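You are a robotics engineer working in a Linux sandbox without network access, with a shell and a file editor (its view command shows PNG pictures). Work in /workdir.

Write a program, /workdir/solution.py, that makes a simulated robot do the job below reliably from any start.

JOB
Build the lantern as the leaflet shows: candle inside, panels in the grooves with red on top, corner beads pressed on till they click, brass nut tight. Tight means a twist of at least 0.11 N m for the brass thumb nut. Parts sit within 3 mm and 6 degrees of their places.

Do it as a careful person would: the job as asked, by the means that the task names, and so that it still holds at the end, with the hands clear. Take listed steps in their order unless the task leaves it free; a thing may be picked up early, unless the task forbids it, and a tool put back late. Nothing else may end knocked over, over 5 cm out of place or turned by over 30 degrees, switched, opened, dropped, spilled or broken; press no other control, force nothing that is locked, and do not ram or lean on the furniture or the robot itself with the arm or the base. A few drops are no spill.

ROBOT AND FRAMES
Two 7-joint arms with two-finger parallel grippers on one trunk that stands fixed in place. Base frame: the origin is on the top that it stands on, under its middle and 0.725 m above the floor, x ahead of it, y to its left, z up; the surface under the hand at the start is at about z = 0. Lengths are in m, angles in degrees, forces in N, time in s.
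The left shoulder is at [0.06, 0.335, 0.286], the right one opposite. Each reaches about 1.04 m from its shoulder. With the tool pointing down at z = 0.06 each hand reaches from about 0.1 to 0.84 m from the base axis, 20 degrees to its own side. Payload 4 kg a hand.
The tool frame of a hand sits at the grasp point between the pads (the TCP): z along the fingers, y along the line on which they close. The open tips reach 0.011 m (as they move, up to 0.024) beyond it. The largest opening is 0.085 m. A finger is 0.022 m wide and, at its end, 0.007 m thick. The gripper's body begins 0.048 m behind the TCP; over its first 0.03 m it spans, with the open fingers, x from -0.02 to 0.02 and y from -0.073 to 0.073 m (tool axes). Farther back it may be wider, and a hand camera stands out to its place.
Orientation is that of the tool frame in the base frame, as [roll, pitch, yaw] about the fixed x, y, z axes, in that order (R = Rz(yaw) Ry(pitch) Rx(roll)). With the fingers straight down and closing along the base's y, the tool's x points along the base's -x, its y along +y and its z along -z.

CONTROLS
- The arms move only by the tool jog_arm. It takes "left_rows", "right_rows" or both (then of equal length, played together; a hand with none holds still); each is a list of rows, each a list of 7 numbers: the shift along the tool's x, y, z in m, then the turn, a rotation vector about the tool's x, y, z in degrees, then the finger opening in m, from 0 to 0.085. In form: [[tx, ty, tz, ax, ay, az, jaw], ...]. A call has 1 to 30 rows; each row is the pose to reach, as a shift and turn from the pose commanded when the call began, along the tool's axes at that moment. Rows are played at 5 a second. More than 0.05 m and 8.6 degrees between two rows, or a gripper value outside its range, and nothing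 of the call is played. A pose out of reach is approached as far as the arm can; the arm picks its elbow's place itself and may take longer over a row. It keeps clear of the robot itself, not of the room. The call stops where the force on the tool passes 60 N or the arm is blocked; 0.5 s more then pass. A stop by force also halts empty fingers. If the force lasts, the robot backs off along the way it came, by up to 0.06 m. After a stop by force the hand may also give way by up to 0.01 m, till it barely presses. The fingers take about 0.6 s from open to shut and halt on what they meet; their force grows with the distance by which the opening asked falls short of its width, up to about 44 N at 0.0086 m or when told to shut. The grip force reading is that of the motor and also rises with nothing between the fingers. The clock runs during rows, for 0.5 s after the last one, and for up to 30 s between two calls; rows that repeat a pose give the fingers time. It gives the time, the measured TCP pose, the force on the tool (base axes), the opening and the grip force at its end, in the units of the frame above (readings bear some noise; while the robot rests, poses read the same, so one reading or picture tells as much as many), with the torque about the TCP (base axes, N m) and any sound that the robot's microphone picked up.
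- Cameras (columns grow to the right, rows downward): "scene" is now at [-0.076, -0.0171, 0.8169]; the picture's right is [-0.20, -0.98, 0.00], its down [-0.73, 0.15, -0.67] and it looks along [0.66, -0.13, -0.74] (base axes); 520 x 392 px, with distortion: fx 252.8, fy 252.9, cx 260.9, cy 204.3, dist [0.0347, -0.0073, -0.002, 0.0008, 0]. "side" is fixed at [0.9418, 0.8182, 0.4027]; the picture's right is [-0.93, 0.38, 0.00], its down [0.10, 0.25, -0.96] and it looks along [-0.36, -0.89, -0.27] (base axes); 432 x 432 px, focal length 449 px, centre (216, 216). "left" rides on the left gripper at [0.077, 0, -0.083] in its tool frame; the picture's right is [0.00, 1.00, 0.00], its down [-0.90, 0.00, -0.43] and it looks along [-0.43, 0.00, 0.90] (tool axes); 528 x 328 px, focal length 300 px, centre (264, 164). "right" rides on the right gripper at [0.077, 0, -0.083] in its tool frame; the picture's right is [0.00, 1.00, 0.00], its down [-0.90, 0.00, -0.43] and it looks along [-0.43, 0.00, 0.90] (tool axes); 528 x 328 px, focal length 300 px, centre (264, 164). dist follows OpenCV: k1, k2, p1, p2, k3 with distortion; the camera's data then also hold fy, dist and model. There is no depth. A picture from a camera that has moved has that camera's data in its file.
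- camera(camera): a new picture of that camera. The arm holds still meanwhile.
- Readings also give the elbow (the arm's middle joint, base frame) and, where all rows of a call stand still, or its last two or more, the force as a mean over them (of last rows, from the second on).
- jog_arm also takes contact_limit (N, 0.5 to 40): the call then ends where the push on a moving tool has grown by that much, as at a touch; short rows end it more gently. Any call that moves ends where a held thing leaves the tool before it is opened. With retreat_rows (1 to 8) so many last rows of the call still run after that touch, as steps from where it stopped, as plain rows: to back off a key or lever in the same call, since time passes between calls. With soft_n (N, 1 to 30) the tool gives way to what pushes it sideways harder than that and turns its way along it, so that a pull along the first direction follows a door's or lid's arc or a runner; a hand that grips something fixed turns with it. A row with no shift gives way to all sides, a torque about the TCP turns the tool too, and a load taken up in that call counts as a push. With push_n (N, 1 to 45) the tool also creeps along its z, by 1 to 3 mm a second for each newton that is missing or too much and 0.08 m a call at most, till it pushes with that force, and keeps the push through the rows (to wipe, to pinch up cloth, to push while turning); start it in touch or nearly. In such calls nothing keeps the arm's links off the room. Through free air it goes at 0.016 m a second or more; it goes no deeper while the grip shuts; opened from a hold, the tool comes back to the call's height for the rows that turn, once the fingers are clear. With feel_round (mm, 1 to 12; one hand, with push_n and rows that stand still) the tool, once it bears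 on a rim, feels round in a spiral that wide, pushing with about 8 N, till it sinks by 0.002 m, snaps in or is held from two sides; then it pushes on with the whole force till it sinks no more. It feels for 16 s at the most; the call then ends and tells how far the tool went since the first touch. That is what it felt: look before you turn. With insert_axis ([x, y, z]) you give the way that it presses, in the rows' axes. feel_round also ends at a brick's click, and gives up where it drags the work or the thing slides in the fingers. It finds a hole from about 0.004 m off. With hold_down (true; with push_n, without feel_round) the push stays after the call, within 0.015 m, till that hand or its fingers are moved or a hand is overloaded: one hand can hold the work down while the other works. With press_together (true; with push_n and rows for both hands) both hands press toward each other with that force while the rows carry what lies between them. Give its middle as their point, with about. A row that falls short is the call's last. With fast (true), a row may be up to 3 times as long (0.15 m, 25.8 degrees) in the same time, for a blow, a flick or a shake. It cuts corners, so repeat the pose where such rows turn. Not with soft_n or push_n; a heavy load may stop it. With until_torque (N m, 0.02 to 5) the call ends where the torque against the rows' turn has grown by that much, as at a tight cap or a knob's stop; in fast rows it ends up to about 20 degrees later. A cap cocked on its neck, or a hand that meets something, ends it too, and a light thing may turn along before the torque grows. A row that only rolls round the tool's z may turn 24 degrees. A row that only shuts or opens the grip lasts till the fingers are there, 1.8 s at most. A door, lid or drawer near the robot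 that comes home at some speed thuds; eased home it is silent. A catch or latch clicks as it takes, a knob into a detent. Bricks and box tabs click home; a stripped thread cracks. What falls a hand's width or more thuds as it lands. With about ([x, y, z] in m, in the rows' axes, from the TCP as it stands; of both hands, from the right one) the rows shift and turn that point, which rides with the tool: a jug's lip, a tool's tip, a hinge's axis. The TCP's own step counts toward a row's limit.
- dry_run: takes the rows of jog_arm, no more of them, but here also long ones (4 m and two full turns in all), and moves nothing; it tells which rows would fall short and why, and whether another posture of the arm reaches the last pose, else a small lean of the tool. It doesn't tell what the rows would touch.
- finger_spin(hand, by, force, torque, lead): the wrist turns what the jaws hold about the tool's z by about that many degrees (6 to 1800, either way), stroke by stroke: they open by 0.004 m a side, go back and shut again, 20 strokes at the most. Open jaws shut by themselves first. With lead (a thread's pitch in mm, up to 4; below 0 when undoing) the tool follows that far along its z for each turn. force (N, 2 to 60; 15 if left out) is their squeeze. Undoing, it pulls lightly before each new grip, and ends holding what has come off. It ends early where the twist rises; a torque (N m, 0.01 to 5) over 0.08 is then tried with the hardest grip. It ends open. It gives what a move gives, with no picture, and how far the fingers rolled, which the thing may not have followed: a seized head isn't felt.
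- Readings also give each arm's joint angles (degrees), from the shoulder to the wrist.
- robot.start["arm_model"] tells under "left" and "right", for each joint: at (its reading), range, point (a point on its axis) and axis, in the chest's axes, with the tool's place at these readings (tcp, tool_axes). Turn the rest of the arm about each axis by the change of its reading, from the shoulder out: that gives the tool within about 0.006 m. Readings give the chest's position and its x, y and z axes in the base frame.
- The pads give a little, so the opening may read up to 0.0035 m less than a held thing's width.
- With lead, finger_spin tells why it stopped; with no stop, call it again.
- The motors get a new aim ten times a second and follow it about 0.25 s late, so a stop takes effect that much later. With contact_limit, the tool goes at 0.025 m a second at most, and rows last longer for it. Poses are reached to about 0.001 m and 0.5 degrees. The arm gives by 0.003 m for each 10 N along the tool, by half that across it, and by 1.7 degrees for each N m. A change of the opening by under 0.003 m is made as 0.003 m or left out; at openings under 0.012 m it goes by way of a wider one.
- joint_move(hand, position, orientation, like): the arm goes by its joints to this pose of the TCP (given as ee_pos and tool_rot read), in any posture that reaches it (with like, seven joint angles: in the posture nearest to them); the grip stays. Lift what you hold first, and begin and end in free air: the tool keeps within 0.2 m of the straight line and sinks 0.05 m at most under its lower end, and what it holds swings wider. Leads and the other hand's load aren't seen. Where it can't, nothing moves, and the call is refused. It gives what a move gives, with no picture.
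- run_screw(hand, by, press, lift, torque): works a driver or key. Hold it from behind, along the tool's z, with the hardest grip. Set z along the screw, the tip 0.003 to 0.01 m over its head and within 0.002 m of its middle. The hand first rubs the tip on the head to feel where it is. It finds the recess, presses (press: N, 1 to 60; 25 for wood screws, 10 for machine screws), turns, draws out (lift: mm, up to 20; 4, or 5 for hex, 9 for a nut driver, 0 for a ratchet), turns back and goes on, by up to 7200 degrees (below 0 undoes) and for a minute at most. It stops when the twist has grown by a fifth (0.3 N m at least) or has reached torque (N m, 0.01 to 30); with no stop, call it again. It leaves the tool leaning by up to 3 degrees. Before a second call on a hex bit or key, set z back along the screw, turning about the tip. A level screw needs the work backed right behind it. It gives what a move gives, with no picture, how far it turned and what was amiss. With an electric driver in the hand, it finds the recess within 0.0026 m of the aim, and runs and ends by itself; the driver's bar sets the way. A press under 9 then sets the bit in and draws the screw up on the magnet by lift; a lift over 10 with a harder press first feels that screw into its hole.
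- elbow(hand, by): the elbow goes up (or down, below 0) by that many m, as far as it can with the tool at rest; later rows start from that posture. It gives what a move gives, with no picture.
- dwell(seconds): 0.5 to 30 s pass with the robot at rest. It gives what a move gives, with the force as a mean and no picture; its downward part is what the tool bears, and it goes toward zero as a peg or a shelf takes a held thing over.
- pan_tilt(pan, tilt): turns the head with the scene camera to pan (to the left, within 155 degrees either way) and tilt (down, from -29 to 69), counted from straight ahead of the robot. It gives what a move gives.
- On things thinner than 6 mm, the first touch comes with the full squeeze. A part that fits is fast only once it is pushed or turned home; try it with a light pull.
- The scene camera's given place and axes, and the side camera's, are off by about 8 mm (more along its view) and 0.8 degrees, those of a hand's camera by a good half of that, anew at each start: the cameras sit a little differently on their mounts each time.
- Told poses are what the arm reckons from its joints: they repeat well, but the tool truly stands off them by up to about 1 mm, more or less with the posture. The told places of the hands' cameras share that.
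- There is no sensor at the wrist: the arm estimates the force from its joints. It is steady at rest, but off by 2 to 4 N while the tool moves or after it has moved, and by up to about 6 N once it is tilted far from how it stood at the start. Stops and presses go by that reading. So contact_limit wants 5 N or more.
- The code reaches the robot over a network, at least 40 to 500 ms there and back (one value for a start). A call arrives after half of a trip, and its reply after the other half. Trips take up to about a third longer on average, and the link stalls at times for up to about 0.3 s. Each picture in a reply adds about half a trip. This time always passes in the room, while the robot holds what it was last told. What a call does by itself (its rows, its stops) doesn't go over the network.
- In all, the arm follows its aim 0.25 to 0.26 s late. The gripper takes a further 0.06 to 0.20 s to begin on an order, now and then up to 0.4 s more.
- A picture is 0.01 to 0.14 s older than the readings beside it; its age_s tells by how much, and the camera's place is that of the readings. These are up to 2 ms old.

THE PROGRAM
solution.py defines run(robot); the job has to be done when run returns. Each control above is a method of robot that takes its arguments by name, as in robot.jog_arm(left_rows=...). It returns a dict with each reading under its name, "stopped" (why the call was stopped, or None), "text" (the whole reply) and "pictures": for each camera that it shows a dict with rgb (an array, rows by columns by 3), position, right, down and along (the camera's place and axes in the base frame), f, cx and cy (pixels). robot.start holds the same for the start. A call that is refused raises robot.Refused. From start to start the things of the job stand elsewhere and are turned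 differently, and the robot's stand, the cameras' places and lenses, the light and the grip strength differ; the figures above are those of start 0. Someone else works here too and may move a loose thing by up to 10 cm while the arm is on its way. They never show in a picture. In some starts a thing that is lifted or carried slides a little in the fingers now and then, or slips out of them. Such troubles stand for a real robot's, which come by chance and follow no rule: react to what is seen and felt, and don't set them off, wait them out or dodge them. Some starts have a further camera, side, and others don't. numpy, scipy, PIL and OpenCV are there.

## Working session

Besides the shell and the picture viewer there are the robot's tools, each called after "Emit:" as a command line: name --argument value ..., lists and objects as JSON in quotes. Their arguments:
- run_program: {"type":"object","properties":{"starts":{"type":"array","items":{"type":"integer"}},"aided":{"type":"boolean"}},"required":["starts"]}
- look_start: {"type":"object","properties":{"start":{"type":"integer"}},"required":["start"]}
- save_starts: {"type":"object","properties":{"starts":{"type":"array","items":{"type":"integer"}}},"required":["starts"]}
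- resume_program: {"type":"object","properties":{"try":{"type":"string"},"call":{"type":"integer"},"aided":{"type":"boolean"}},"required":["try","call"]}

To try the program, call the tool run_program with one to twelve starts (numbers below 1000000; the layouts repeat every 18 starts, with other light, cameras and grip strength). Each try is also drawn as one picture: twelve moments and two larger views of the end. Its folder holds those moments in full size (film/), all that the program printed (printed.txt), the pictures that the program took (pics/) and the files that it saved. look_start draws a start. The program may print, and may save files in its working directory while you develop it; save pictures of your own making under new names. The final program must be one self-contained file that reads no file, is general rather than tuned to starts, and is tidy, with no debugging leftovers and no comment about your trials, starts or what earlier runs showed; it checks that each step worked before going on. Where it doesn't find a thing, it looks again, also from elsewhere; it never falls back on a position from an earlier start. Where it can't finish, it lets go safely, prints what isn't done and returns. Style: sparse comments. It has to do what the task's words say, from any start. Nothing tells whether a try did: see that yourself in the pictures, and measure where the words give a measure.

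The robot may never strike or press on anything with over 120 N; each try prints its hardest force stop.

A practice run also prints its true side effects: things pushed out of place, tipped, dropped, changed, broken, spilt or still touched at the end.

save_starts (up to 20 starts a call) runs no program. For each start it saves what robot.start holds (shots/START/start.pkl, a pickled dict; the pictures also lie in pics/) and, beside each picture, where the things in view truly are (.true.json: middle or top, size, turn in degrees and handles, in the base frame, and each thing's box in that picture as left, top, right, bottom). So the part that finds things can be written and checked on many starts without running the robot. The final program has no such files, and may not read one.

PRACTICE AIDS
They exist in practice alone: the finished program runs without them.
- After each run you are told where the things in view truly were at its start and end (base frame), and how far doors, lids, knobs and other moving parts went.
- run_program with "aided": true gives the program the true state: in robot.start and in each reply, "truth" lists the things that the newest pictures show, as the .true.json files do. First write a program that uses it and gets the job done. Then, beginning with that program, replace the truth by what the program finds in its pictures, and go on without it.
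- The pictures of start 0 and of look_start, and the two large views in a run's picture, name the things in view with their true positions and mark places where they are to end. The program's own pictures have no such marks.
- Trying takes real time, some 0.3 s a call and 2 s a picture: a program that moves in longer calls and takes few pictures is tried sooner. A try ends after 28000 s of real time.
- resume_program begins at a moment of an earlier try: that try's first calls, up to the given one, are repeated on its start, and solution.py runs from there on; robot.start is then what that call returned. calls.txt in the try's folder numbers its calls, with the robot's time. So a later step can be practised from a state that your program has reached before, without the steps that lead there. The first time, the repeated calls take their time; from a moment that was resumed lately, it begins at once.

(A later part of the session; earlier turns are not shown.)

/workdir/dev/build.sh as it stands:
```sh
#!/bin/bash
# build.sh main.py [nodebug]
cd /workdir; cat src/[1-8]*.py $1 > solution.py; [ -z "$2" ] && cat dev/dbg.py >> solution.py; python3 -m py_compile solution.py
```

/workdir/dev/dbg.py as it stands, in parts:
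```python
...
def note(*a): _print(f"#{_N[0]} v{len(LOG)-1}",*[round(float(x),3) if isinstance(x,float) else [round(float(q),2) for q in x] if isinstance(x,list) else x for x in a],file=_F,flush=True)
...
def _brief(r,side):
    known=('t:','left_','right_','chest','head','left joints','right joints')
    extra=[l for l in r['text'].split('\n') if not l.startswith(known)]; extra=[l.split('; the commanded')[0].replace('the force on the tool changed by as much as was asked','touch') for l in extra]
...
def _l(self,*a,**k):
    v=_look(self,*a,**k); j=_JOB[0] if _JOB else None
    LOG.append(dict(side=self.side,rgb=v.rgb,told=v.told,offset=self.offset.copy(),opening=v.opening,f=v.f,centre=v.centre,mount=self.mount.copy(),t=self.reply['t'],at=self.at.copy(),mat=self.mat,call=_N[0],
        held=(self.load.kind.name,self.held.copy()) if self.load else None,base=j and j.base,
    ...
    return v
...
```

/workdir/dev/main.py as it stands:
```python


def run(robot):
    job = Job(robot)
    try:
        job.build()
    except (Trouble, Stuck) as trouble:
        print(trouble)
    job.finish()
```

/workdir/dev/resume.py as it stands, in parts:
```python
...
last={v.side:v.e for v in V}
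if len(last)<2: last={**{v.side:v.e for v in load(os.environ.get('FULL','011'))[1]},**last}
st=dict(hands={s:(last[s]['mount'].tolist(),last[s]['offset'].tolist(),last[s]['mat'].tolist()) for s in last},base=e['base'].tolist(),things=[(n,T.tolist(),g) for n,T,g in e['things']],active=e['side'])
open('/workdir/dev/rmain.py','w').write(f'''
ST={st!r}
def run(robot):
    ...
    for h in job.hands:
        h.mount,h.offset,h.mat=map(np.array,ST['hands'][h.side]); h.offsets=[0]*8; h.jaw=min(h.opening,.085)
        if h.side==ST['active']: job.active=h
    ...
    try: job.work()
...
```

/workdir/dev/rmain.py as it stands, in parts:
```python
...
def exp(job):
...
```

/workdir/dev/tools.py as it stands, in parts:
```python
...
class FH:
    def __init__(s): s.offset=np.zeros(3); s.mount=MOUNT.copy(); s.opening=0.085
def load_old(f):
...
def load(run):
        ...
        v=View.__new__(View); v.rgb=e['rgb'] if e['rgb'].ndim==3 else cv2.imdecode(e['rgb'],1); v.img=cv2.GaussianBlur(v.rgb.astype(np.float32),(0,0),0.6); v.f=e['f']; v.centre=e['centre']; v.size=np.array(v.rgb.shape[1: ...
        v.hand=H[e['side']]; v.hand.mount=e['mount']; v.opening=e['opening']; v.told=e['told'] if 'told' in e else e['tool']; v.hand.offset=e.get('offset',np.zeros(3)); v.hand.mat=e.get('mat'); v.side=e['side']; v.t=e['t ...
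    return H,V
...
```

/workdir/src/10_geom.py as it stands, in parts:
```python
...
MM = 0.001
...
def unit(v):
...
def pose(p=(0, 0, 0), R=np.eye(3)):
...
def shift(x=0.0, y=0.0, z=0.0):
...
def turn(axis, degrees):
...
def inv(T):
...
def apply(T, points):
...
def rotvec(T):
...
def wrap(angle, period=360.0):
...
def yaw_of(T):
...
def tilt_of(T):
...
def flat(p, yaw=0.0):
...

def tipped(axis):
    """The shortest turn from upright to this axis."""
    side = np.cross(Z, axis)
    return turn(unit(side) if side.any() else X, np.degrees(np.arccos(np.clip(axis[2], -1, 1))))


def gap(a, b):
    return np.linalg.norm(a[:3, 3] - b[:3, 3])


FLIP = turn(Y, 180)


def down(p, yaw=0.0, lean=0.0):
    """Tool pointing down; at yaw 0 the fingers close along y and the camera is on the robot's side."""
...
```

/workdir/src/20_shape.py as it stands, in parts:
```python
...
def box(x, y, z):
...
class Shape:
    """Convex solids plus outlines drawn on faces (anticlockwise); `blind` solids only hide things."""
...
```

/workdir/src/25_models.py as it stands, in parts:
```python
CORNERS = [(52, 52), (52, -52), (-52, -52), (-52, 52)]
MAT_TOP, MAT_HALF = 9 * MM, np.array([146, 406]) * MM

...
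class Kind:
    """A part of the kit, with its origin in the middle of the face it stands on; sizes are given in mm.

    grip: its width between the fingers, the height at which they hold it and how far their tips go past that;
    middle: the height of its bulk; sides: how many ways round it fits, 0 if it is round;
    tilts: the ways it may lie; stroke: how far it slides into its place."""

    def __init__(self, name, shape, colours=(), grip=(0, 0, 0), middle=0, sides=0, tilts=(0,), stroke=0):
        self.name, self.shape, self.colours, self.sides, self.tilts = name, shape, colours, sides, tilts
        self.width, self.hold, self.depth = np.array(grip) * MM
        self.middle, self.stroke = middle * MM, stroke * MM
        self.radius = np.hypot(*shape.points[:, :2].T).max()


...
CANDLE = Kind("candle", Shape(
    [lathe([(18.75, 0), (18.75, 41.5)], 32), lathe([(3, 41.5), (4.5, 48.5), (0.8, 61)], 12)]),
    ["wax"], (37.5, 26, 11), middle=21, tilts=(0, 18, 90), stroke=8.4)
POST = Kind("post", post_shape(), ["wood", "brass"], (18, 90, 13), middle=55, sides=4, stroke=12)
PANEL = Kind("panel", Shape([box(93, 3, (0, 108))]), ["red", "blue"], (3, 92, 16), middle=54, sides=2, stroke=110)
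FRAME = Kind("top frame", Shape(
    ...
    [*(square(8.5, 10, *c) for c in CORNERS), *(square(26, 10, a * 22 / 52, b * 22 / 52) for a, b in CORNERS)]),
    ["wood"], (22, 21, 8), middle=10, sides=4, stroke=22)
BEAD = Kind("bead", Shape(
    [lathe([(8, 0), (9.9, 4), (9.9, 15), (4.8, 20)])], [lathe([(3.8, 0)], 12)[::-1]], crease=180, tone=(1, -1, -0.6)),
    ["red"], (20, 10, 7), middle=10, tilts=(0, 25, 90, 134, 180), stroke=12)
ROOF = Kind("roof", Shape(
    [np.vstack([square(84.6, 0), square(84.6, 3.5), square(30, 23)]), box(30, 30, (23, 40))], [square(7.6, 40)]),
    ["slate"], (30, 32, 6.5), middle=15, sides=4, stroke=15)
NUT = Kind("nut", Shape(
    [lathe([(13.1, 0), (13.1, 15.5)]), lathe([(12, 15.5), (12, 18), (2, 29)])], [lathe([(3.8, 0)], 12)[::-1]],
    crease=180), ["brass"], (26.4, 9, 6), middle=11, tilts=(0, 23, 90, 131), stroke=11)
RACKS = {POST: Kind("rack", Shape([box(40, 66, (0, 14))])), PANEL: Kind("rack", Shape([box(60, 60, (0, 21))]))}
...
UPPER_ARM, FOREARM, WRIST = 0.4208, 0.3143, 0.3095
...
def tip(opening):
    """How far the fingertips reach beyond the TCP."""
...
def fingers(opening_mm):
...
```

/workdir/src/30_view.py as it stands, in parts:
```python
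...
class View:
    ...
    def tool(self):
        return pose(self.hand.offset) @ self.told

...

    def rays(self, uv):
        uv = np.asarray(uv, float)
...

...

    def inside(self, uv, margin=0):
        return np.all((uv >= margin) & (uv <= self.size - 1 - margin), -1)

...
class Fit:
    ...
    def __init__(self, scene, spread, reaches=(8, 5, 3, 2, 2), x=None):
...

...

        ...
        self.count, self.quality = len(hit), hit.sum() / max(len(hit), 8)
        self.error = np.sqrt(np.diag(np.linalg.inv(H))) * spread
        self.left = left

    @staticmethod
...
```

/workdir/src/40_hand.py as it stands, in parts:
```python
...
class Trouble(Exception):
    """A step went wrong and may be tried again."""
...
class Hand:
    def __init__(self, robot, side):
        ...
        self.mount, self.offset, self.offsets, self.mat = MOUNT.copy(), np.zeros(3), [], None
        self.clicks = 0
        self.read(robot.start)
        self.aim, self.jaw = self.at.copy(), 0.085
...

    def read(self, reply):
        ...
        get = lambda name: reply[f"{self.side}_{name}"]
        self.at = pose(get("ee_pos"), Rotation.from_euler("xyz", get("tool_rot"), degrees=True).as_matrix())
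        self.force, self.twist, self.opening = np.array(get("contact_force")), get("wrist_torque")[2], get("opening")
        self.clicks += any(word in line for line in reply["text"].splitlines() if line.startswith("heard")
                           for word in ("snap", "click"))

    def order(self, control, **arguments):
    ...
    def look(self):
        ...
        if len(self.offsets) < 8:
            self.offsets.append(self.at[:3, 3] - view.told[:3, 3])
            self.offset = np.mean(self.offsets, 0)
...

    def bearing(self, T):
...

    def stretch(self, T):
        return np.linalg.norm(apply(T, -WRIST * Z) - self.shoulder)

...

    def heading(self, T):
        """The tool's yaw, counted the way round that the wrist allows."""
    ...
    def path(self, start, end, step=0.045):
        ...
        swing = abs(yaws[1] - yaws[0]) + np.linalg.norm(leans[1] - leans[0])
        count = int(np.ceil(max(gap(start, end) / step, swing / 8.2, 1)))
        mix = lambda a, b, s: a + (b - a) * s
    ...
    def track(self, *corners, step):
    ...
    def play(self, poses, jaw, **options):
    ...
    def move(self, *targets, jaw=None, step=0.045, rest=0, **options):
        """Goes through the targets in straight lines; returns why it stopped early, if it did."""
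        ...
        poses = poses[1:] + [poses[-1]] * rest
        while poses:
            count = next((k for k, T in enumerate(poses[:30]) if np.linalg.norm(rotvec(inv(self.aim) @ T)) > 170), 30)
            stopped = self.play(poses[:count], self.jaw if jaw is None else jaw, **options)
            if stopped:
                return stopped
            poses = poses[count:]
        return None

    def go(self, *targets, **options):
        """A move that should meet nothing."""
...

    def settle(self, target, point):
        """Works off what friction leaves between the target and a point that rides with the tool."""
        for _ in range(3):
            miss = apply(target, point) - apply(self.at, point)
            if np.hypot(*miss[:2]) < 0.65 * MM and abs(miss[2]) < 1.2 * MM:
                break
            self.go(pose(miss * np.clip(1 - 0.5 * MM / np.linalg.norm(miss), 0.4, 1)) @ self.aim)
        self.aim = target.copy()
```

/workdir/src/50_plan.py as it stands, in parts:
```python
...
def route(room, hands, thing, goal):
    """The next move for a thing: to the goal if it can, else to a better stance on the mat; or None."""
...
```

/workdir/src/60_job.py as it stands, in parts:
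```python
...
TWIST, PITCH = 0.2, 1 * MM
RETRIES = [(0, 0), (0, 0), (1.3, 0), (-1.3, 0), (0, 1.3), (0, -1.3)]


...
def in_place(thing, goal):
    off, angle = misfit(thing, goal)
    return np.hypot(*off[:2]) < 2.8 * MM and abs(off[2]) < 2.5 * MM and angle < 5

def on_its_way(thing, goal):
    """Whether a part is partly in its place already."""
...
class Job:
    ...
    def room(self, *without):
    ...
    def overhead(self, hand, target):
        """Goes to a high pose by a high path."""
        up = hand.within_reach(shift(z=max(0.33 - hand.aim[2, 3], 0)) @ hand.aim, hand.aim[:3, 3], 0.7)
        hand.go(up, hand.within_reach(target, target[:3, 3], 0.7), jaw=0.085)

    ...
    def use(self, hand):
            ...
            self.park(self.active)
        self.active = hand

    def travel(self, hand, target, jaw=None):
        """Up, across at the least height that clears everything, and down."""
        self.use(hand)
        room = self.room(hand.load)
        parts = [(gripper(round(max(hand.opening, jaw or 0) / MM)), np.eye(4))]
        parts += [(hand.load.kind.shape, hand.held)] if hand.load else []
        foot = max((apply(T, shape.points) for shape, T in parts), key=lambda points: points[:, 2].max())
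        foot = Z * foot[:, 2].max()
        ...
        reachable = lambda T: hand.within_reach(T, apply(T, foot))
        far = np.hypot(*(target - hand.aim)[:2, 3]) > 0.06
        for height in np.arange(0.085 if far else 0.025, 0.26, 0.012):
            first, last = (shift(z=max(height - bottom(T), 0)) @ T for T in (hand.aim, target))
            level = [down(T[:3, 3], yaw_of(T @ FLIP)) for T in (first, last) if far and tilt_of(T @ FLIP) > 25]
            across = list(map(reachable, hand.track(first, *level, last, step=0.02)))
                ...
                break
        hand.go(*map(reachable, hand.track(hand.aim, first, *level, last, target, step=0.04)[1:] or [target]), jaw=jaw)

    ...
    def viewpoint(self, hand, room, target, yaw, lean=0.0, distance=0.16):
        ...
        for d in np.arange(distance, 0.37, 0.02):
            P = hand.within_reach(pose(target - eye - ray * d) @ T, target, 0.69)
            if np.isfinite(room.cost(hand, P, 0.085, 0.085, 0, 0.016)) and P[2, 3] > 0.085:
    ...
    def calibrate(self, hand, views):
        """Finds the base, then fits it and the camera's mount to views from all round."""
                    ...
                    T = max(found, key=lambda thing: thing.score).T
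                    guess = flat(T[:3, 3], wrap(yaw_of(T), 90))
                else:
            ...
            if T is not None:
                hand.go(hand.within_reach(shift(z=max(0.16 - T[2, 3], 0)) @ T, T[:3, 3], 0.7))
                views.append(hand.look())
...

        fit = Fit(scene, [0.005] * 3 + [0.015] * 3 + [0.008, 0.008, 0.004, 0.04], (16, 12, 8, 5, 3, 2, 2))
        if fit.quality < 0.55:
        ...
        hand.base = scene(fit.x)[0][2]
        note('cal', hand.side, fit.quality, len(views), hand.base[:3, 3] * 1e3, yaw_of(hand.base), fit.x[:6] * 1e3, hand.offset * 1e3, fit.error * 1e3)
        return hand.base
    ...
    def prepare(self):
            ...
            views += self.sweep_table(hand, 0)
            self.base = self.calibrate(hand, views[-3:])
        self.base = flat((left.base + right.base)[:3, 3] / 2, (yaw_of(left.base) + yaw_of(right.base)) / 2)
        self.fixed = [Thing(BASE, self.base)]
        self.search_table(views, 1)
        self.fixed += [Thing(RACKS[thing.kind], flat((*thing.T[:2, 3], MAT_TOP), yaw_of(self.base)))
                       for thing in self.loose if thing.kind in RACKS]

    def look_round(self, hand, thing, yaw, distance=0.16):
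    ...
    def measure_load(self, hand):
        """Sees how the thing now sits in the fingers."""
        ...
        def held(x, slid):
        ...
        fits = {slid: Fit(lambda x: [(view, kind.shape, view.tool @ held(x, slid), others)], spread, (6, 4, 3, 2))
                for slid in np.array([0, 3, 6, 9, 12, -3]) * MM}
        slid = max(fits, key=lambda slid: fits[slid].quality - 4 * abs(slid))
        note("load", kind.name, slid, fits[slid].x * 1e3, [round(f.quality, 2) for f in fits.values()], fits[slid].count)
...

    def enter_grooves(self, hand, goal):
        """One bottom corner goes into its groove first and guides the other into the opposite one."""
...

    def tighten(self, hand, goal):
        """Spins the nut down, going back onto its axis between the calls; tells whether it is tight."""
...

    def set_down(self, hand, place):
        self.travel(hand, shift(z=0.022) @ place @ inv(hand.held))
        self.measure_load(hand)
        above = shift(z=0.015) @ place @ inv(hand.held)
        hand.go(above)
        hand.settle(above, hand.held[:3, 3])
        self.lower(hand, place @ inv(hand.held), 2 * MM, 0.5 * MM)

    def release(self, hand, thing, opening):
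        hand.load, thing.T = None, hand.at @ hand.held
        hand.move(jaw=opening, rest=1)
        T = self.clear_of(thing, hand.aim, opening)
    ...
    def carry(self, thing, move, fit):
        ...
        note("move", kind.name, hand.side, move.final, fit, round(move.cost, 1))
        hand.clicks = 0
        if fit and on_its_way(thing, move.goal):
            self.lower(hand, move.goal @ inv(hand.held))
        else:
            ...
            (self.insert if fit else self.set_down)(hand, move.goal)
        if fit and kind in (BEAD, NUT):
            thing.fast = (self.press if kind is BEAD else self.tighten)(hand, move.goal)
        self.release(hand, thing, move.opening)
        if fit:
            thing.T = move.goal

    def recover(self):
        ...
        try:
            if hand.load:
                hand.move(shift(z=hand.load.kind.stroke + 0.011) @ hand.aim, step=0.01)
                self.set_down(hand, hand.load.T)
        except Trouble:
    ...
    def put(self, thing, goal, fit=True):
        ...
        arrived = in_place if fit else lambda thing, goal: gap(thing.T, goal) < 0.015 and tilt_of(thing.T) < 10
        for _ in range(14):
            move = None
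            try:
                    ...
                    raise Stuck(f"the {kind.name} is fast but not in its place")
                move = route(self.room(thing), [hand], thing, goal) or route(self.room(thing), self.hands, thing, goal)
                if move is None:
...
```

View /workdir/v/a.png

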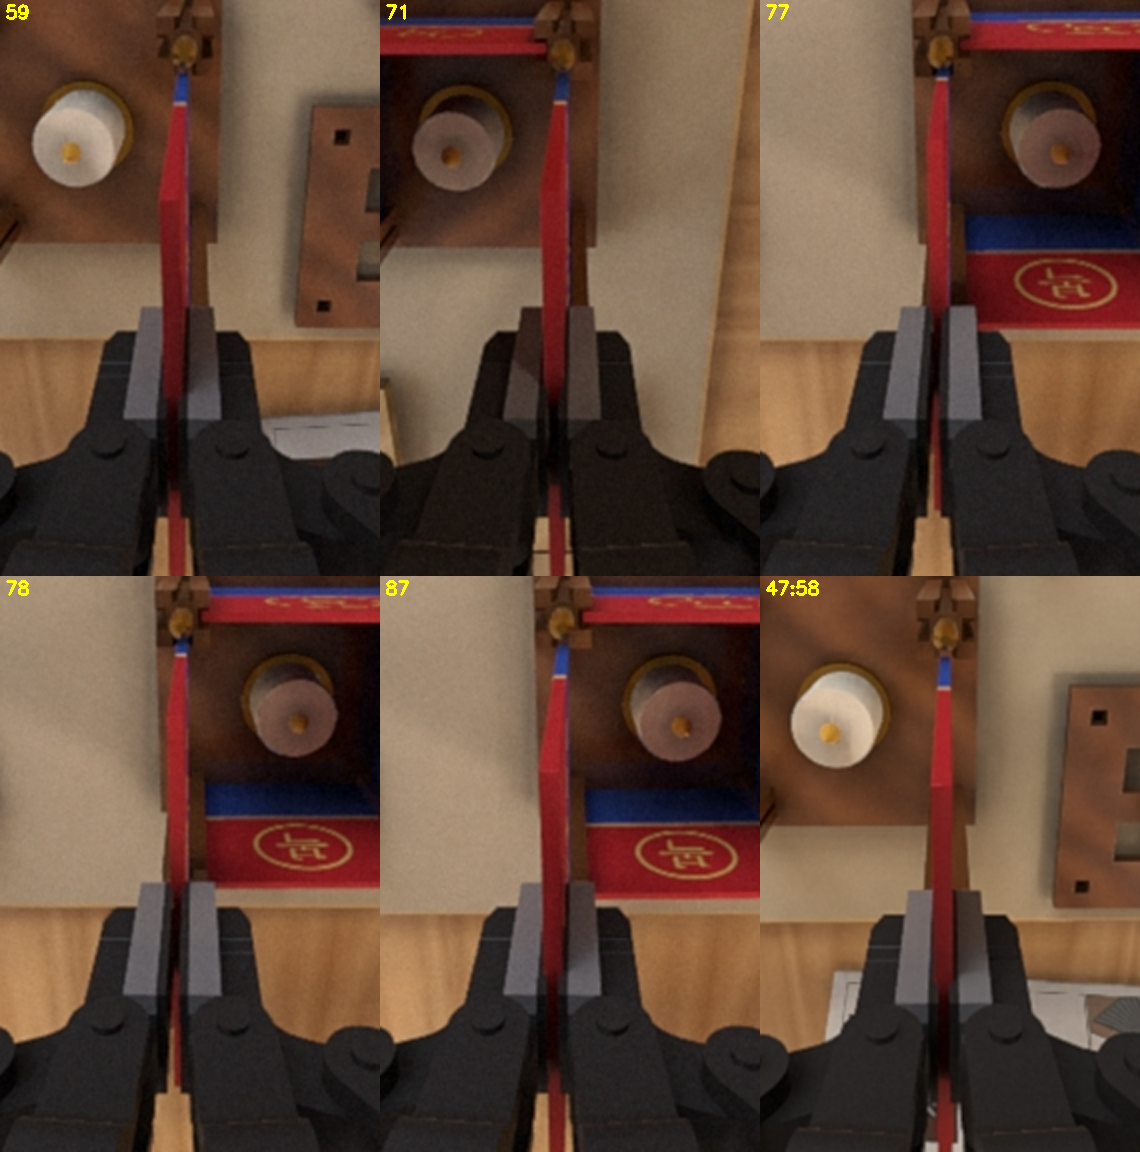

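```bash
cd /workdir; cp -r src /workdir/dev/src_016; python3 - <<'E'
import re
def sub(f,a,b,n=1):
    s=open(f).read(); assert s.count(a)>=1,(f,a); assert n==0 or s.count(a)==n,(f,a,s.count(a)); open(f,'w').write(s.replace(a,b))
f='src/10_geom.py'
sub(f,'''def tipped(axis):
    """The shortest turn from upright to this axis."""
    side = np.cross(Z, axis)
    return turn(unit(side) if side.any() else X, np.degrees(np.arccos(np.clip(axis[2], -1, 1))))


''','')
sub(f,'''def gap(a, b):
    return np.linalg.norm(a[:3, 3] - b[:3, 3])
''','''def gap(a, b):
    return np.linalg.norm(a[:3, 3] - b[:3, 3])


def angle_between(a, b):
    return np.linalg.norm(rotvec(inv(a) @ b))
''')
f='src/25_models.py'
sub(f,'''    grip: its width between the fingers, the height at which they hold it and how far their tips go past that;
    middle: the height of its bulk; sides: how many ways round it fits, 0 if it is round;
    tilts: the ways it may lie; stroke: how far it slides into its place."""

    def __init__(self, name, shape, colours=(), grip=(0, 0, 0), middle=0, sides=0, tilts=(0,), stroke=0):
        self.name, self.shape, self.colours, self.sides, self.tilts = name, shape, colours, sides, tilts
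        self.width, self.hold, self.depth = np.array(grip) * MM
        self.middle, self.stroke = middle * MM, stroke * MM
''','''    grip: its width between the fingers, the height at which they hold it, how far their tips go past that and how
    far it can slide in them; fit: how far it goes into its place, its play there and what may be left of the way
    once it is in; middle: the height of its bulk; sides: how many ways round it fits, 0 if it is round;
    tilts: the ways it may lie."""

    def __init__(self, name, shape, colours=(), grip=(0, 0, 0, 0), fit=(0, 0, 0), middle=0, sides=0, tilts=(0,)):
        self.name, self.shape, self.colours, self.sides, self.tilts = name, shape, colours, sides, tilts
        self.width, self.hold, self.depth, self.slack = np.array(grip) * MM
        self.stroke, self.play, self.rest = np.array(fit) * MM
        self.middle = middle * MM
''')
sub(f,'["wax"], (37.5, 26, 11), middle=21, tilts=(0, 18, 90), stroke=8.4)','["wax"], (37.5, 26, 11, 24), (8.4, 0.7, 3.5), middle=21, tilts=(0, 18, 90))')
sub(f,'(18, 90, 13), middle=55, sides=4, stroke=12)','(18, 90, 13, 28), (12, 0.35, 6), middle=55, sides=4)')
sub(f,'PANEL = Kind("panel", Shape([box(93, 3, (0, 108))]), ["red", "blue"], (3, 92, 16), middle=54, sides=2, stroke=110)','PANEL = Kind("panel", Shape([box(93, 3, (0, 108))]), ["red", "blue"], (3, 92, 16, 30), (110, 0.8, 35), middle=54,\n             sides=2)')
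sub(f,'(22, 21, 8), middle=10, sides=4, stroke=22)','(22, 21, 8, 15), (22, 0.9, 4), middle=10, sides=4)')
sub(f,'(20, 10, 7), middle=10, tilts=(0, 25, 90, 134, 180), stroke=12)','(20, 10, 7, 12), (12, 0.9, 6), middle=10, tilts=(0, 25, 90, 134, 180))')
sub(f,'(30, 32, 6.5), middle=15, sides=4, stroke=15)','(30, 32, 6.5, 13), (15, 0.9, 4), middle=15, sides=4)')
sub(f,'(26.4, 9, 6), middle=11, tilts=(0, 23, 90, 131), stroke=11)','(26.4, 9, 6, 13), (11, 0.9, 9.6), middle=11, tilts=(0, 23, 90, 131))')
f='src/30_view.py'
s=open(f).read()
a=s.index('    def rays('); b=s.index('    def inside(')
open(f,'w').write(s[:a]+s[b:])
sub(f,'return pose(self.hand.offset) @ self.told','return pose(self.hand.offset - self.hand.bias) @ self.told')
sub(f,'''        self.error = np.sqrt(np.diag(np.linalg.inv(H))) * spread
        self.left = left
''','')
f='src/40_hand.py'
sub(f,'''        self.clicks = 0
        self.read''','''        self.bias, self.knack, self.clicks = np.zeros(3), np.zeros(3), 0
        self.read''')
sub(f,'''        self.at = pose(get("ee_pos"), Rotation.from_euler("xyz", get("tool_rot"), degrees=True).as_matrix())
        self.force, self.twist, self.opening = np.array(get("contact_force")), get("wrist_torque")[2], get("opening")
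''','''        turned = Rotation.from_euler("xyz", get("tool_rot"), degrees=True).as_matrix()
        self.at, self.elbow = pose(get("ee_pos") - self.bias, turned), np.array(get("elbow"))
        self.force, self.twist, self.opening = np.array(get("contact_force")), get("wrist_torque")[2], get("opening")
        self.flipped = get("joint angles")[5] < 0
''')
sub(f,'self.offsets.append(self.at[:3, 3] - view.told[:3, 3])','self.offsets.append(self.at[:3, 3] + self.bias - view.told[:3, 3])')
s=open(f).read()
a=s.index('    def stretch('); b=s.index('    def heading(')
s=s[:a]+'''    def posture(self, T):
        """With the elbow up: how much further the arm could reach, and the forearm's direction."""
        wrist = apply(T, -WRIST * Z)
        stretch, line = np.linalg.norm(wrist - self.shoulder), unit(wrist - self.shoulder)
        droop = np.arccos(np.clip((FOREARM ** 2 + stretch ** 2 - UPPER_ARM ** 2) / (2 * FOREARM * stretch), -1, 1))
        forearm = line * np.cos(droop) + unit(line * line[2] - Z) * np.sin(droop)
        return min(0.714 - stretch, 0.55 * (wrist[2] - FOREARM * forearm[2] - 0.41)), forearm

    def strain(self, T):
        """How awkward a pose is for the arm; infinite beyond its limits."""
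        spare, forearm = self.posture(T)
        if spare < 0 or np.linalg.norm(apply(T, -WRIST * Z) - self.shoulder) < 0.27:
            return np.inf
        x, y, z = forearm @ T[:3, :3]
        bend, roll = np.degrees([np.arccos(z), np.arctan2(y, x)])
        upright = wrap(yaw_of(T @ FLIP) - self.bearing(T) + 180)
        if not 25 < bend < 108 or max(abs(roll), abs(upright)) > 150 or abs(roll - upright) > 110:
            return np.inf
        failures = sum(gap(P, T) < 0.012 and np.abs(P - T).max() < 0.4 for P in self.shunned)
        return (max(0.044 - spare, 0) / 0.04) ** 2 + (roll / 140) ** 4 + 1.5 * failures

    def within_reach(self, T, pivot, spare=0.0):
        """The pose, leant outwards about the pivot as far as the arm needs."""
        axis = unit(np.cross(pivot - self.shoulder, Z))
        leant = (pose(pivot) @ turn(axis, angle) @ pose(-pivot) @ T for angle in range(46))
        return next((P for P in leant if self.posture(P)[0] > spare), T)

    def swivel(self):
        """How far the elbow has swung off its highest place."""
        line = unit(apply(self.at, -WRIST * Z) - self.shoulder)
        arm, up = self.elbow - self.shoulder, unit(Z - line * line[2])
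        return np.degrees(np.arctan2(abs(arm @ np.cross(up, line)), arm @ up))

'''+s[b:]
open(f,'w').write(s)
sub(f,'''        while poses:
            count = next((k for k, T in enumerate(poses[:30]) if np.linalg.norm(rotvec(inv(self.aim) @ T)) > 170), 30)
            stopped = self.play(poses[:count], self.jaw if jaw is None else jaw, **options)
            if stopped:
                return stopped
            poses = poses[count:]
        return None
''','''        for first in range(0, len(poses), 30):
            stopped = self.play(poses[first:first + 30], self.jaw if jaw is None else jaw, **options)
            if stopped:
                return stopped
        return None
''')
sub(f,'''    def settle(self, target, point):
        """Works off what friction leaves between the target and a point that rides with the tool."""
        for _ in range(3):
            miss = apply(target, point) - apply(self.at, point)
            if np.hypot(*miss[:2]) < 0.65 * MM and abs(miss[2]) < 1.2 * MM:
                break
            self.go(pose(miss * np.clip(1 - 0.5 * MM / np.linalg.norm(miss), 0.4, 1)) @ self.aim)
        self.aim = target.copy()
''','''    def swing(self, *targets, jaw=None):
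        """A long move, in legs between which the elbow is put up again."""
        poses = self.track(self.aim, *targets, step=0.045)[1:] or [targets[-1]]
        while poses:
            if self.swivel() > 20:
                self.order("elbow", hand=self.side, by=0.3)
            count = next((k for k, T in enumerate(poses) if angle_between(self.aim, T) > 75), len(poses))
            self.go(*poses[:count], jaw=jaw, step=0.046)
            poses = poses[count:]

    def unwind(self):
        """Brings a wrist that has bent over backwards into its first posture."""
        self.move(shift(z=max(0.36 - self.aim[2, 3], 0)) @ self.aim)
        self.order("joint_move", hand=self.side, position=[0.45, 0.3 * self.sign, 0.36], orientation=[180, 0, 180],
                   like=self.robot.start[f"{self.side}_joint angles"])
        self.aim = self.at.copy()

    def settle(self, target, point, within=0.65 * MM):
        """Works off what friction leaves between the target and a point that rides with the tool."""
        for _ in range(3):
            miss = apply(target, point) - apply(self.at, point)
            if np.hypot(*miss[:2]) < within and abs(miss[2]) < 1.2 * MM:
                break
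            self.go(pose(miss * np.clip(1 - 0.5 * MM / np.linalg.norm(miss), 0.5, 1)) @ self.aim)
        self.aim = target.copy()
''')
sub(f,"count = int(np.ceil(max(gap(start, end) / step, swing / 8.2, 1)))","count = int(np.ceil(max(gap(start, end) / step, swing / 8.2, 1) - 1e-6))")

f='src/60_job.py'
sub(f,'RETRIES = [(0, 0), (0, 0), (1.3, 0), (-1.3, 0), (0, 1.3), (0, -1.3)]\n','')
sub(f,'''    return not thing.kind.sides and thing.kind is not CANDLE and np.hypot(*off[:2]) < 2.5 * MM \\
        and off[2] < thing.kind.stroke and angle < 15
''','''    return thing.kind in (BEAD, NUT) and np.hypot(*off[:2]) < 2.5 * MM and off[2] < thing.kind.stroke and angle < 15


def likeliest(centre, missed, play):
    """The spot near the centre that is most likely over a hole which these spots missed."""
    span = np.arange(-20, 21) * min(play / 2, 0.2 * MM)
    grid = centre + np.stack(np.meshgrid(span, span, 0), -1).reshape(-1, 3)
    odds = (1 + ((grid - centre) ** 2).sum(1) / (1.4 * MM) ** 2) ** -2
    for spot in missed:
        odds *= 1 - 0.7 * np.exp(-0.5 * ((grid - spot) ** 2).sum(1) / play ** 2)
    return grid[odds.argmax()]
''')
sub(f,'''hand.aim[:3, 3], 0.7)
        hand.go(up, hand.within_reach(target, target[:3, 3], 0.7), jaw=0.085)''','''hand.aim[:3, 3], 0.014)
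        hand.swing(up, hand.within_reach(target, target[:3, 3], 0.014), jaw=0.085)''')
sub(f,'''        self.active = hand

    def travel''','''        self.active = hand
        if hand.flipped and not hand.load:
            hand.unwind()

    def travel''')
sub(f,'''        parts += [(hand.load.kind.shape, hand.held)] if hand.load else []
''','''        if hand.load:
            parts += [(hand.load.kind.shape, shift(z=slid) @ hand.held) for slid in (0, hand.load.kind.slack)]
''')
sub(f,'''        far = np.hypot(*(target - hand.aim)[:2, 3]) > 0.06
''','''        far = np.hypot(*(target - hand.aim)[:2, 3]) > 0.06
        most_lean = 10 if abs(hand.heading(target) - hand.heading(hand.aim)) > 20 else 25 if far else 180
''')
sub(f,'for T in (first, last) if far and tilt_of(T @ FLIP) > 25]','for T in (first, last) if tilt_of(T @ FLIP) > most_lean]')
sub(f,'hand.go(*map(reachable, hand.track(hand.aim, first, *level, last, target, step=0.04)[1:] or [target]), jaw=jaw)',
      'hand.swing(*map(reachable, hand.track(hand.aim, first, *level, last, target, step=0.04)[1:] or [target]), jaw=jaw)')
sub(f,'@ T, target, 0.69)','@ T, target, 0.024)')
sub(f,'hand.go(hand.within_reach(shift(z=max(0.16 - T[2, 3], 0)) @ T, T[:3, 3], 0.7))','hand.swing(hand.within_reach(shift(z=max(0.16 - T[2, 3], 0)) @ T, T[:3, 3], 0.014))')
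sub(f,'guess = flat(T[:3, 3], wrap(yaw_of(T), 90))','guess = flat((*T[:2, 3], BASE_TOP), wrap(yaw_of(T), 90))')
sub(f,'[0.008, 0.008, 0.004, 0.04]','[0.008, 0.008, 0.0004, 0.04]')
sub(f,', hand.offset * 1e3, fit.error * 1e3)',', hand.offset * 1e3)')
sub(f,'''            self.base = self.calibrate(hand, views[-3:])
        self.base = flat((left.base + right.base)[:3, 3] / 2, (yaw_of(left.base) + yaw_of(right.base)) / 2)
''','''            self.calibrate(hand, views[-3:])
            self.base = flat((*hand.base[:2, 3], BASE_TOP), yaw_of(hand.base))
        self.base = flat((*(left.base + right.base)[:2, 3] / 2, BASE_TOP), (yaw_of(left.base) + yaw_of(right.base)) / 2)
        for hand in self.hands:
            hand.bias = (hand.base - self.base)[:3, 3]
            hand.at, hand.aim = pose(-hand.bias) @ hand.at, pose(-hand.bias) @ hand.aim
''')
sub(f,'''hand.offset * 1e3)
        return hand.base
''','''hand.offset * 1e3)
''')
sub(f,'''                for slid in np.array([0, 3, 6, 9, 12, -3]) * MM}
        slid = max(fits, key=lambda slid: fits[slid].quality - 4 * abs(slid))''','''                for slid in np.arange(-3 * MM, kind.slack + MM, 3 * MM)}
        slid = max(fits, key=lambda slid: fits[slid].quality - min(4 * abs(slid), 0.05))''')
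s=open(f).read()
a=s.index('    def enter_grooves('); b=s.index('    def tighten(')
s=s[:a]+'''    def slot_panel(self, hand, goal):
        """Stands the panel on the posts' tops to level it in the fingers. Then one bottom corner goes into its
        groove and guides the other into the opposite one. Tells whether the panel went in."""
        perch = goal @ shift(0, 6.2 * MM, PANEL.stroke) @ inv(hand.held)
        hand.go(perch @ shift(z=(inv(perch) @ hand.aim)[2, 3]))
        left = self.lower(hand, perch, 1.5 * MM, 0.008)
        note("perch", left * 1e3)
        if left < -6 * MM:
            return False
        hand.held = shift(z=left) @ hand.held
        tool = lambda x, z, roll: (goal @ shift(0.0465 + x * MM, 0, PANEL.stroke + z * MM) @ turn(Y, roll)
                                   @ shift(-0.0465) @ inv(hand.held))
        hand.go(shift(z=0.005) @ hand.aim, tool(-1.7, 4, 4))
        hand.settle(tool(-1.7, 4, 4), hand.held[:3, 3])
        way = (-1.7, -3.3, 4), (1.1, -3.3, 4), (1.1, -3.5, 2.7), (1.1, -4, 1.5), (1.1, -5, 0.7), (1.1, -6, 0), (0, -10, 0)
        if not hand.move(*(tool(*corner) for corner in way), step=MM, contact_limit=6.5):
            hand.move(tool(0, -104, 0), step=0.004, contact_limit=8)
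        left = hand.at[2, 3] - tool(0, -110, 0)[2, 3]
        if left < 0.008:
            left = self.lower(hand, tool(0, -110, 0))
        note("left", "panel", left * 1e3)
        return left < PANEL.rest

    def feel_for_hole(self, hand, goal, missed):
        """Lowers the load lightly at one likely spot after another; tells whether it went in."""
        kind = hand.load.kind
        self.measure_load(hand)
        for _ in range(6 if missed else 2):
            target = pose(likeliest(hand.knack * (kind is POST), missed, kind.play)) @ goal @ inv(hand.held)
            above = shift(z=kind.stroke + 3 * MM) @ target
            if hand.move(above, step=0.004, contact_limit=6.5):
                return False
            hand.settle(above, hand.held[:3, 3], min(1.2 * kind.play, 0.65 * MM))
            left = self.lower(hand, target)
            spot = (apply(hand.at, hand.held[:3, 3]) - goal[:3, 3]) * (1, 1, 0)
            note("left", kind.name, spot[:2] * 1e3, left * 1e3)
            if left < kind.rest:
                hand.knack += 0.6 * (spot - hand.knack) * (kind is POST)
                return True
            missed.append(spot)
            hand.go(shift(z=max(kind.stroke + 3 * MM - left, 2.5 * MM)) @ hand.aim, step=0.004)
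        return False

    def insert(self, hand, goal):
        kind, missed = hand.load.kind, []
        self.travel(hand, shift(z=kind.stroke + 0.011 + kind.slack) @ goal @ inv(hand.held))
        for _ in range(7 if kind is POST else 3):
            if self.slot_panel(hand, goal) if kind is PANEL else self.feel_for_hole(hand, goal, missed):
                return
            hand.go(shift(z=max(goal[2, 3] + kind.stroke - (hand.aim @ hand.held)[2, 3], 0) + 0.01) @ hand.aim, step=0.01)
        raise Trouble(f"the {kind.name} does not go into its place")

    def press(self, hand, goal, yaw):
        """Presses on a bead with the shut fingertips till it clicks, making up for the arm's sideways give."""
        top = goal[:3, 3] + Z * 0.02
        target = hand.within_reach(down(top + Z * tip(0), yaw), top)
        self.travel(hand, shift(z=0.012) @ target, 0)
        hand.settle(shift(z=0.012) @ target, Z * tip(0))
        left = self.lower(hand, target, 1.5 * MM)
        for _ in range(12):
            if hand.clicks or hand.force[2] > 34 or not -0.003 < left < 0.008:
                break
            drift = (apply(hand.at, Z * tip(0)) - top) * (1, 1, 0)
            hand.move(pose(-drift - 2 * MM * Z) @ hand.aim, step=2.5 * MM)
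            left = hand.at[2, 3] - target[2, 3]
        note("pressed", hand.clicks, left * 1e3, hand.force)
        hand.go(shift(z=0.015) @ target, step=0.005)
        return hand.clicks > 0

'''+s[b:]
a=s.index('    def set_down('); b=s.index('    def release(')
s=s[:a]+'''    def set_down(self, hand, place):
        kind = hand.load.kind
        self.travel(hand, shift(z=0.022 + kind.slack) @ place @ inv(hand.held))
        if kind is not PANEL:
            self.measure_load(hand)
        above = shift(z=0.015) @ place @ inv(hand.held)
        if not hand.move(above, step=0.004, contact_limit=6.5):
            hand.settle(above, hand.held[:3, 3])
            self.lower(hand, place @ inv(hand.held), 2 * MM, 0.5 * MM)

'''+s[b:]
open(f,'w').write(s)
sub(f,'''        if fit and kind in (BEAD, NUT):
            thing.fast = (self.press if kind is BEAD else self.tighten)(hand, move.goal)
        self.release(hand, thing, move.opening)
        if fit:
            thing.T = move.goal
''','''        if fit and kind is NUT:
            thing.fast = self.tighten(hand, move.goal)
        self.release(hand, thing, move.opening)
        if fit:
            thing.T = move.goal
        if fit and kind is BEAD:
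            thing.fast = self.press(hand, move.goal, yaw_of(hand.aim @ FLIP))
''')
sub('src/25_models.py','MAT_TOP, MAT_HALF = 9 * MM, np.array([146, 406]) * MM','MAT_TOP, BASE_TOP, MAT_HALF = 9 * MM, 25 * MM, np.array([146, 406]) * MM')
sub('dev/tools.py','s.offset=np.zeros(3);','s.offset=np.zeros(3); s.bias=np.zeros(3);')
sub('dev/tools.py',"v.hand.mat=e.get('mat');","v.hand.mat=e.get('mat'); v.hand.bias=e.get('bias',np.zeros(3));")
sub('dev/dbg.py',"offset=self.offset.copy(),","offset=self.offset.copy(),bias=self.bias.copy(),")
sub('dev/resume.py',"last[s]['mat'].tolist())","last[s]['mat'].tolist(),last[s].get('bias',np.zeros(3)).tolist())")
sub('dev/resume.py',"h.mount,h.offset,h.mat=map(np.array,ST['hands'][h.side]);","h.mount,h.offset,h.mat,h.bias=map(np.array,ST['hands'][h.side]); h.read(robot.start); h.aim=h.at.copy();")
sub('dev/dbg.py',"known=('t:',","known=('hardest','stops so','t:',")
E
grep -n "stretch" src/*.py; dev/build.sh dev/main.py; cat dev/p1.py
```

```text
src/40_hand.py:56:        stretch, line = np.linalg.norm(wrist - self.shoulder), unit(wrist - self.shoulder)
src/40_hand.py:57:        droop = np.arccos(np.clip((FOREARM ** 2 + stretch ** 2 - UPPER_ARM ** 2) / (2 * FOREARM * stretch), -1, 1))
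src/40_hand.py:59:        return min(0.714 - stretch, 0.55 * (wrist[2] - FOREARM * forearm[2] - 0.41)), forearm
from scenes import *
def pitch(p): return np.degrees(np.arctan2(-p.grasp[0,2],-p.grasp[2,2]))
for s in map(int,sys.argv[1:]):
    job=scene(s); t0=time.time(); o=[]
    def put(t,G,fit=True):
        k=t.kind
        for i in range(4):
            p=route(job.room(t),job.hands,t,G)
            if not p: o.append('FAIL '+k.name); t.T=G; break
            if p.cost>2 or not p.final or not fit: o.append(f"{'' if fit else '*'}{k.name[:3]}{p.hand.side[0].upper()}{p.cost:.1f}"+(f"p{pitch(p):.0f}" if abs(pitch(p))>1 else '')+('' if p.final and fit else f"[{tilt_of(t.T):.0f}>{tilt_of(p.goal):.0f} tool {tilt_of(p.start@p.grasp@FLIP):.0f},{tilt_of(p.goal@p.grasp@FLIP):.0f} @{p.goal[0,3]:.2f},{p.goal[1,3]:.2f}]"))
            t.T=p.goal if p.final and fit else shift(z=-MM)@p.goal
            if p.final: break
        return t
    job.put=put; job.make_room(); job.work()
    print(s%18,f"{time.time()-t0:.0f}s",' '.join(o),flush=True)
```

```bash
cd /workdir; cat > dev/sub.py <<'E'
def sub(f,a,b,n=1):
    f='/workdir/src/'+f if not f.startswith(('dev','/')) else f
    s=open(f).read(); assert s.count(a)>=1,(f,a); assert n==0 or s.count(a)==n,(f,a,s.count(a)); open(f,'w').write(s.replace(a,b))
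def between(f,a,b,new):
    f='/workdir/src/'+f; s=open(f).read(); i=s.index(a); j=s.index(b,i) if b else len(s); open(f,'w').write(s[:i]+new+s[j:])
E
python3 - <<'E'
import sys; sys.path.insert(0,'dev')
from sub import *
f='60_job.py'
sub(f,"hand.go(perch @ shift(z=(inv(perch) @ hand.aim)[2, 3]))","hand.go(hand.within_reach(shift(z=(hand.aim - perch)[2, 3]) @ perch, apply(goal, Z * PANEL.stroke)))")
sub(f,"hand.held = shift(z=left) @ hand.held","hand.held = hand.held @ shift(z=-left)")
sub(f,"if fit and on_its_way(thing, move.goal):","if fit and kind is NUT and on_its_way(thing, move.goal):")
sub(f,"return thing.kind in (BEAD, NUT) and np.hypot","return np.hypot")
sub(f,"for _ in range(14):\n            move = None","for attempt in range(14):\n            move = None")
sub(f,'''                move = route(self.room(thing), [hand]''','''                if fit and kind is BEAD and on_its_way(thing, goal) and attempt % 3:
                    thing.fast = self.press(hand, goal, yaw)
                    continue
                move = route(self.room(thing), [hand]''')
sub(f,"        hand.clicks = 0\n        if fit","        if fit")
sub(f,"        left = self.lower(hand, target, 1.5 * MM)\n","        hand.clicks = 0\n        left = self.lower(hand, target, 1.5 * MM)\n")
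E
dev/build.sh dev/main.py; cd dev; nproc; (for g in "18 19 20 21 22" "23 24 25 26" "27 28 29 30 31" "32 33 34 35"; do python3 p1.py $g > /tmp/p1_${g:0:2}.txt 2>&1 & done; wait); cat /tmp/p1_*.txt | cut -c1-420
```

```text
2
0 10s beaR2.3p-15
1 56s *beaR0.7p8[0>0 tool 8,8 @0.64,-0.27] canL11.0p100[89>90 tool 11,10 @0.60,-0.17] canR5.3p-54[90>0 tool 36,54 @0.58,-0.34] beaR2.0p8 beaR2.4p-22
2 28s *beaR0.0[0>0 tool 0,0 @0.64,-0.25] nutR2.5
3 13s beaR2.3p-22
4 7s *beaR0.7p8[0>0 tool 8,8 @0.64,-0.15]
5 73s *beaR0.3[0>0 tool 0,0 @0.58,-0.34] beaR2.0 beaR17.7p135[134>90 tool 11,45 @0.55,-0.22] beaR7.4p45[90>0 tool 45,45 @0.55,-0.23]
6 3s 
7 16s canL3.4p8 beaR2.6p8 nutR2.5
8 15s *beaR0.0[0>0 tool 0,0 @0.61,-0.33]
9 13s canL8.6p90[90>90 tool 0,0 @0.46,0.02] canR4.6p45[90>0 tool 45,45 @0.47,0.00] topL2.4p-22
10 28s *beaR0.7p8[0>0 tool 8,8 @0.64,-0.34]
11 9s nutR11.3p-110[132>90 tool 22,20 @0.65,-0.34] nutR6.5p-36[90>0 tool 54,36 @0.64,-0.34]
12 12s canL2.1p22 nutR2.2p22[27>0 tool 8,22 @0.64,-0.25]
13 11s canR11.0p120[89>90 tool 31,30 @0.64,-0.24] canR4.5p-45[90>0 tool 45,45 @0.64,-0.27]
14 23s *beaR0.0[0>0 tool 0,0 @0.64,-0.40]
15 48s *beaR0.6[0>0 tool 0,0 @0.58,-0.34] canR9.9p110[88>90 tool 22,20 @0.64,-0.16] canR4.4p45[90>0 tool 45,45 @0.64,-0.19] beaR2.1
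16 31s *beaR0.3[0>0 tool 0,0 @0.64,-0.27]
17 2s 
```

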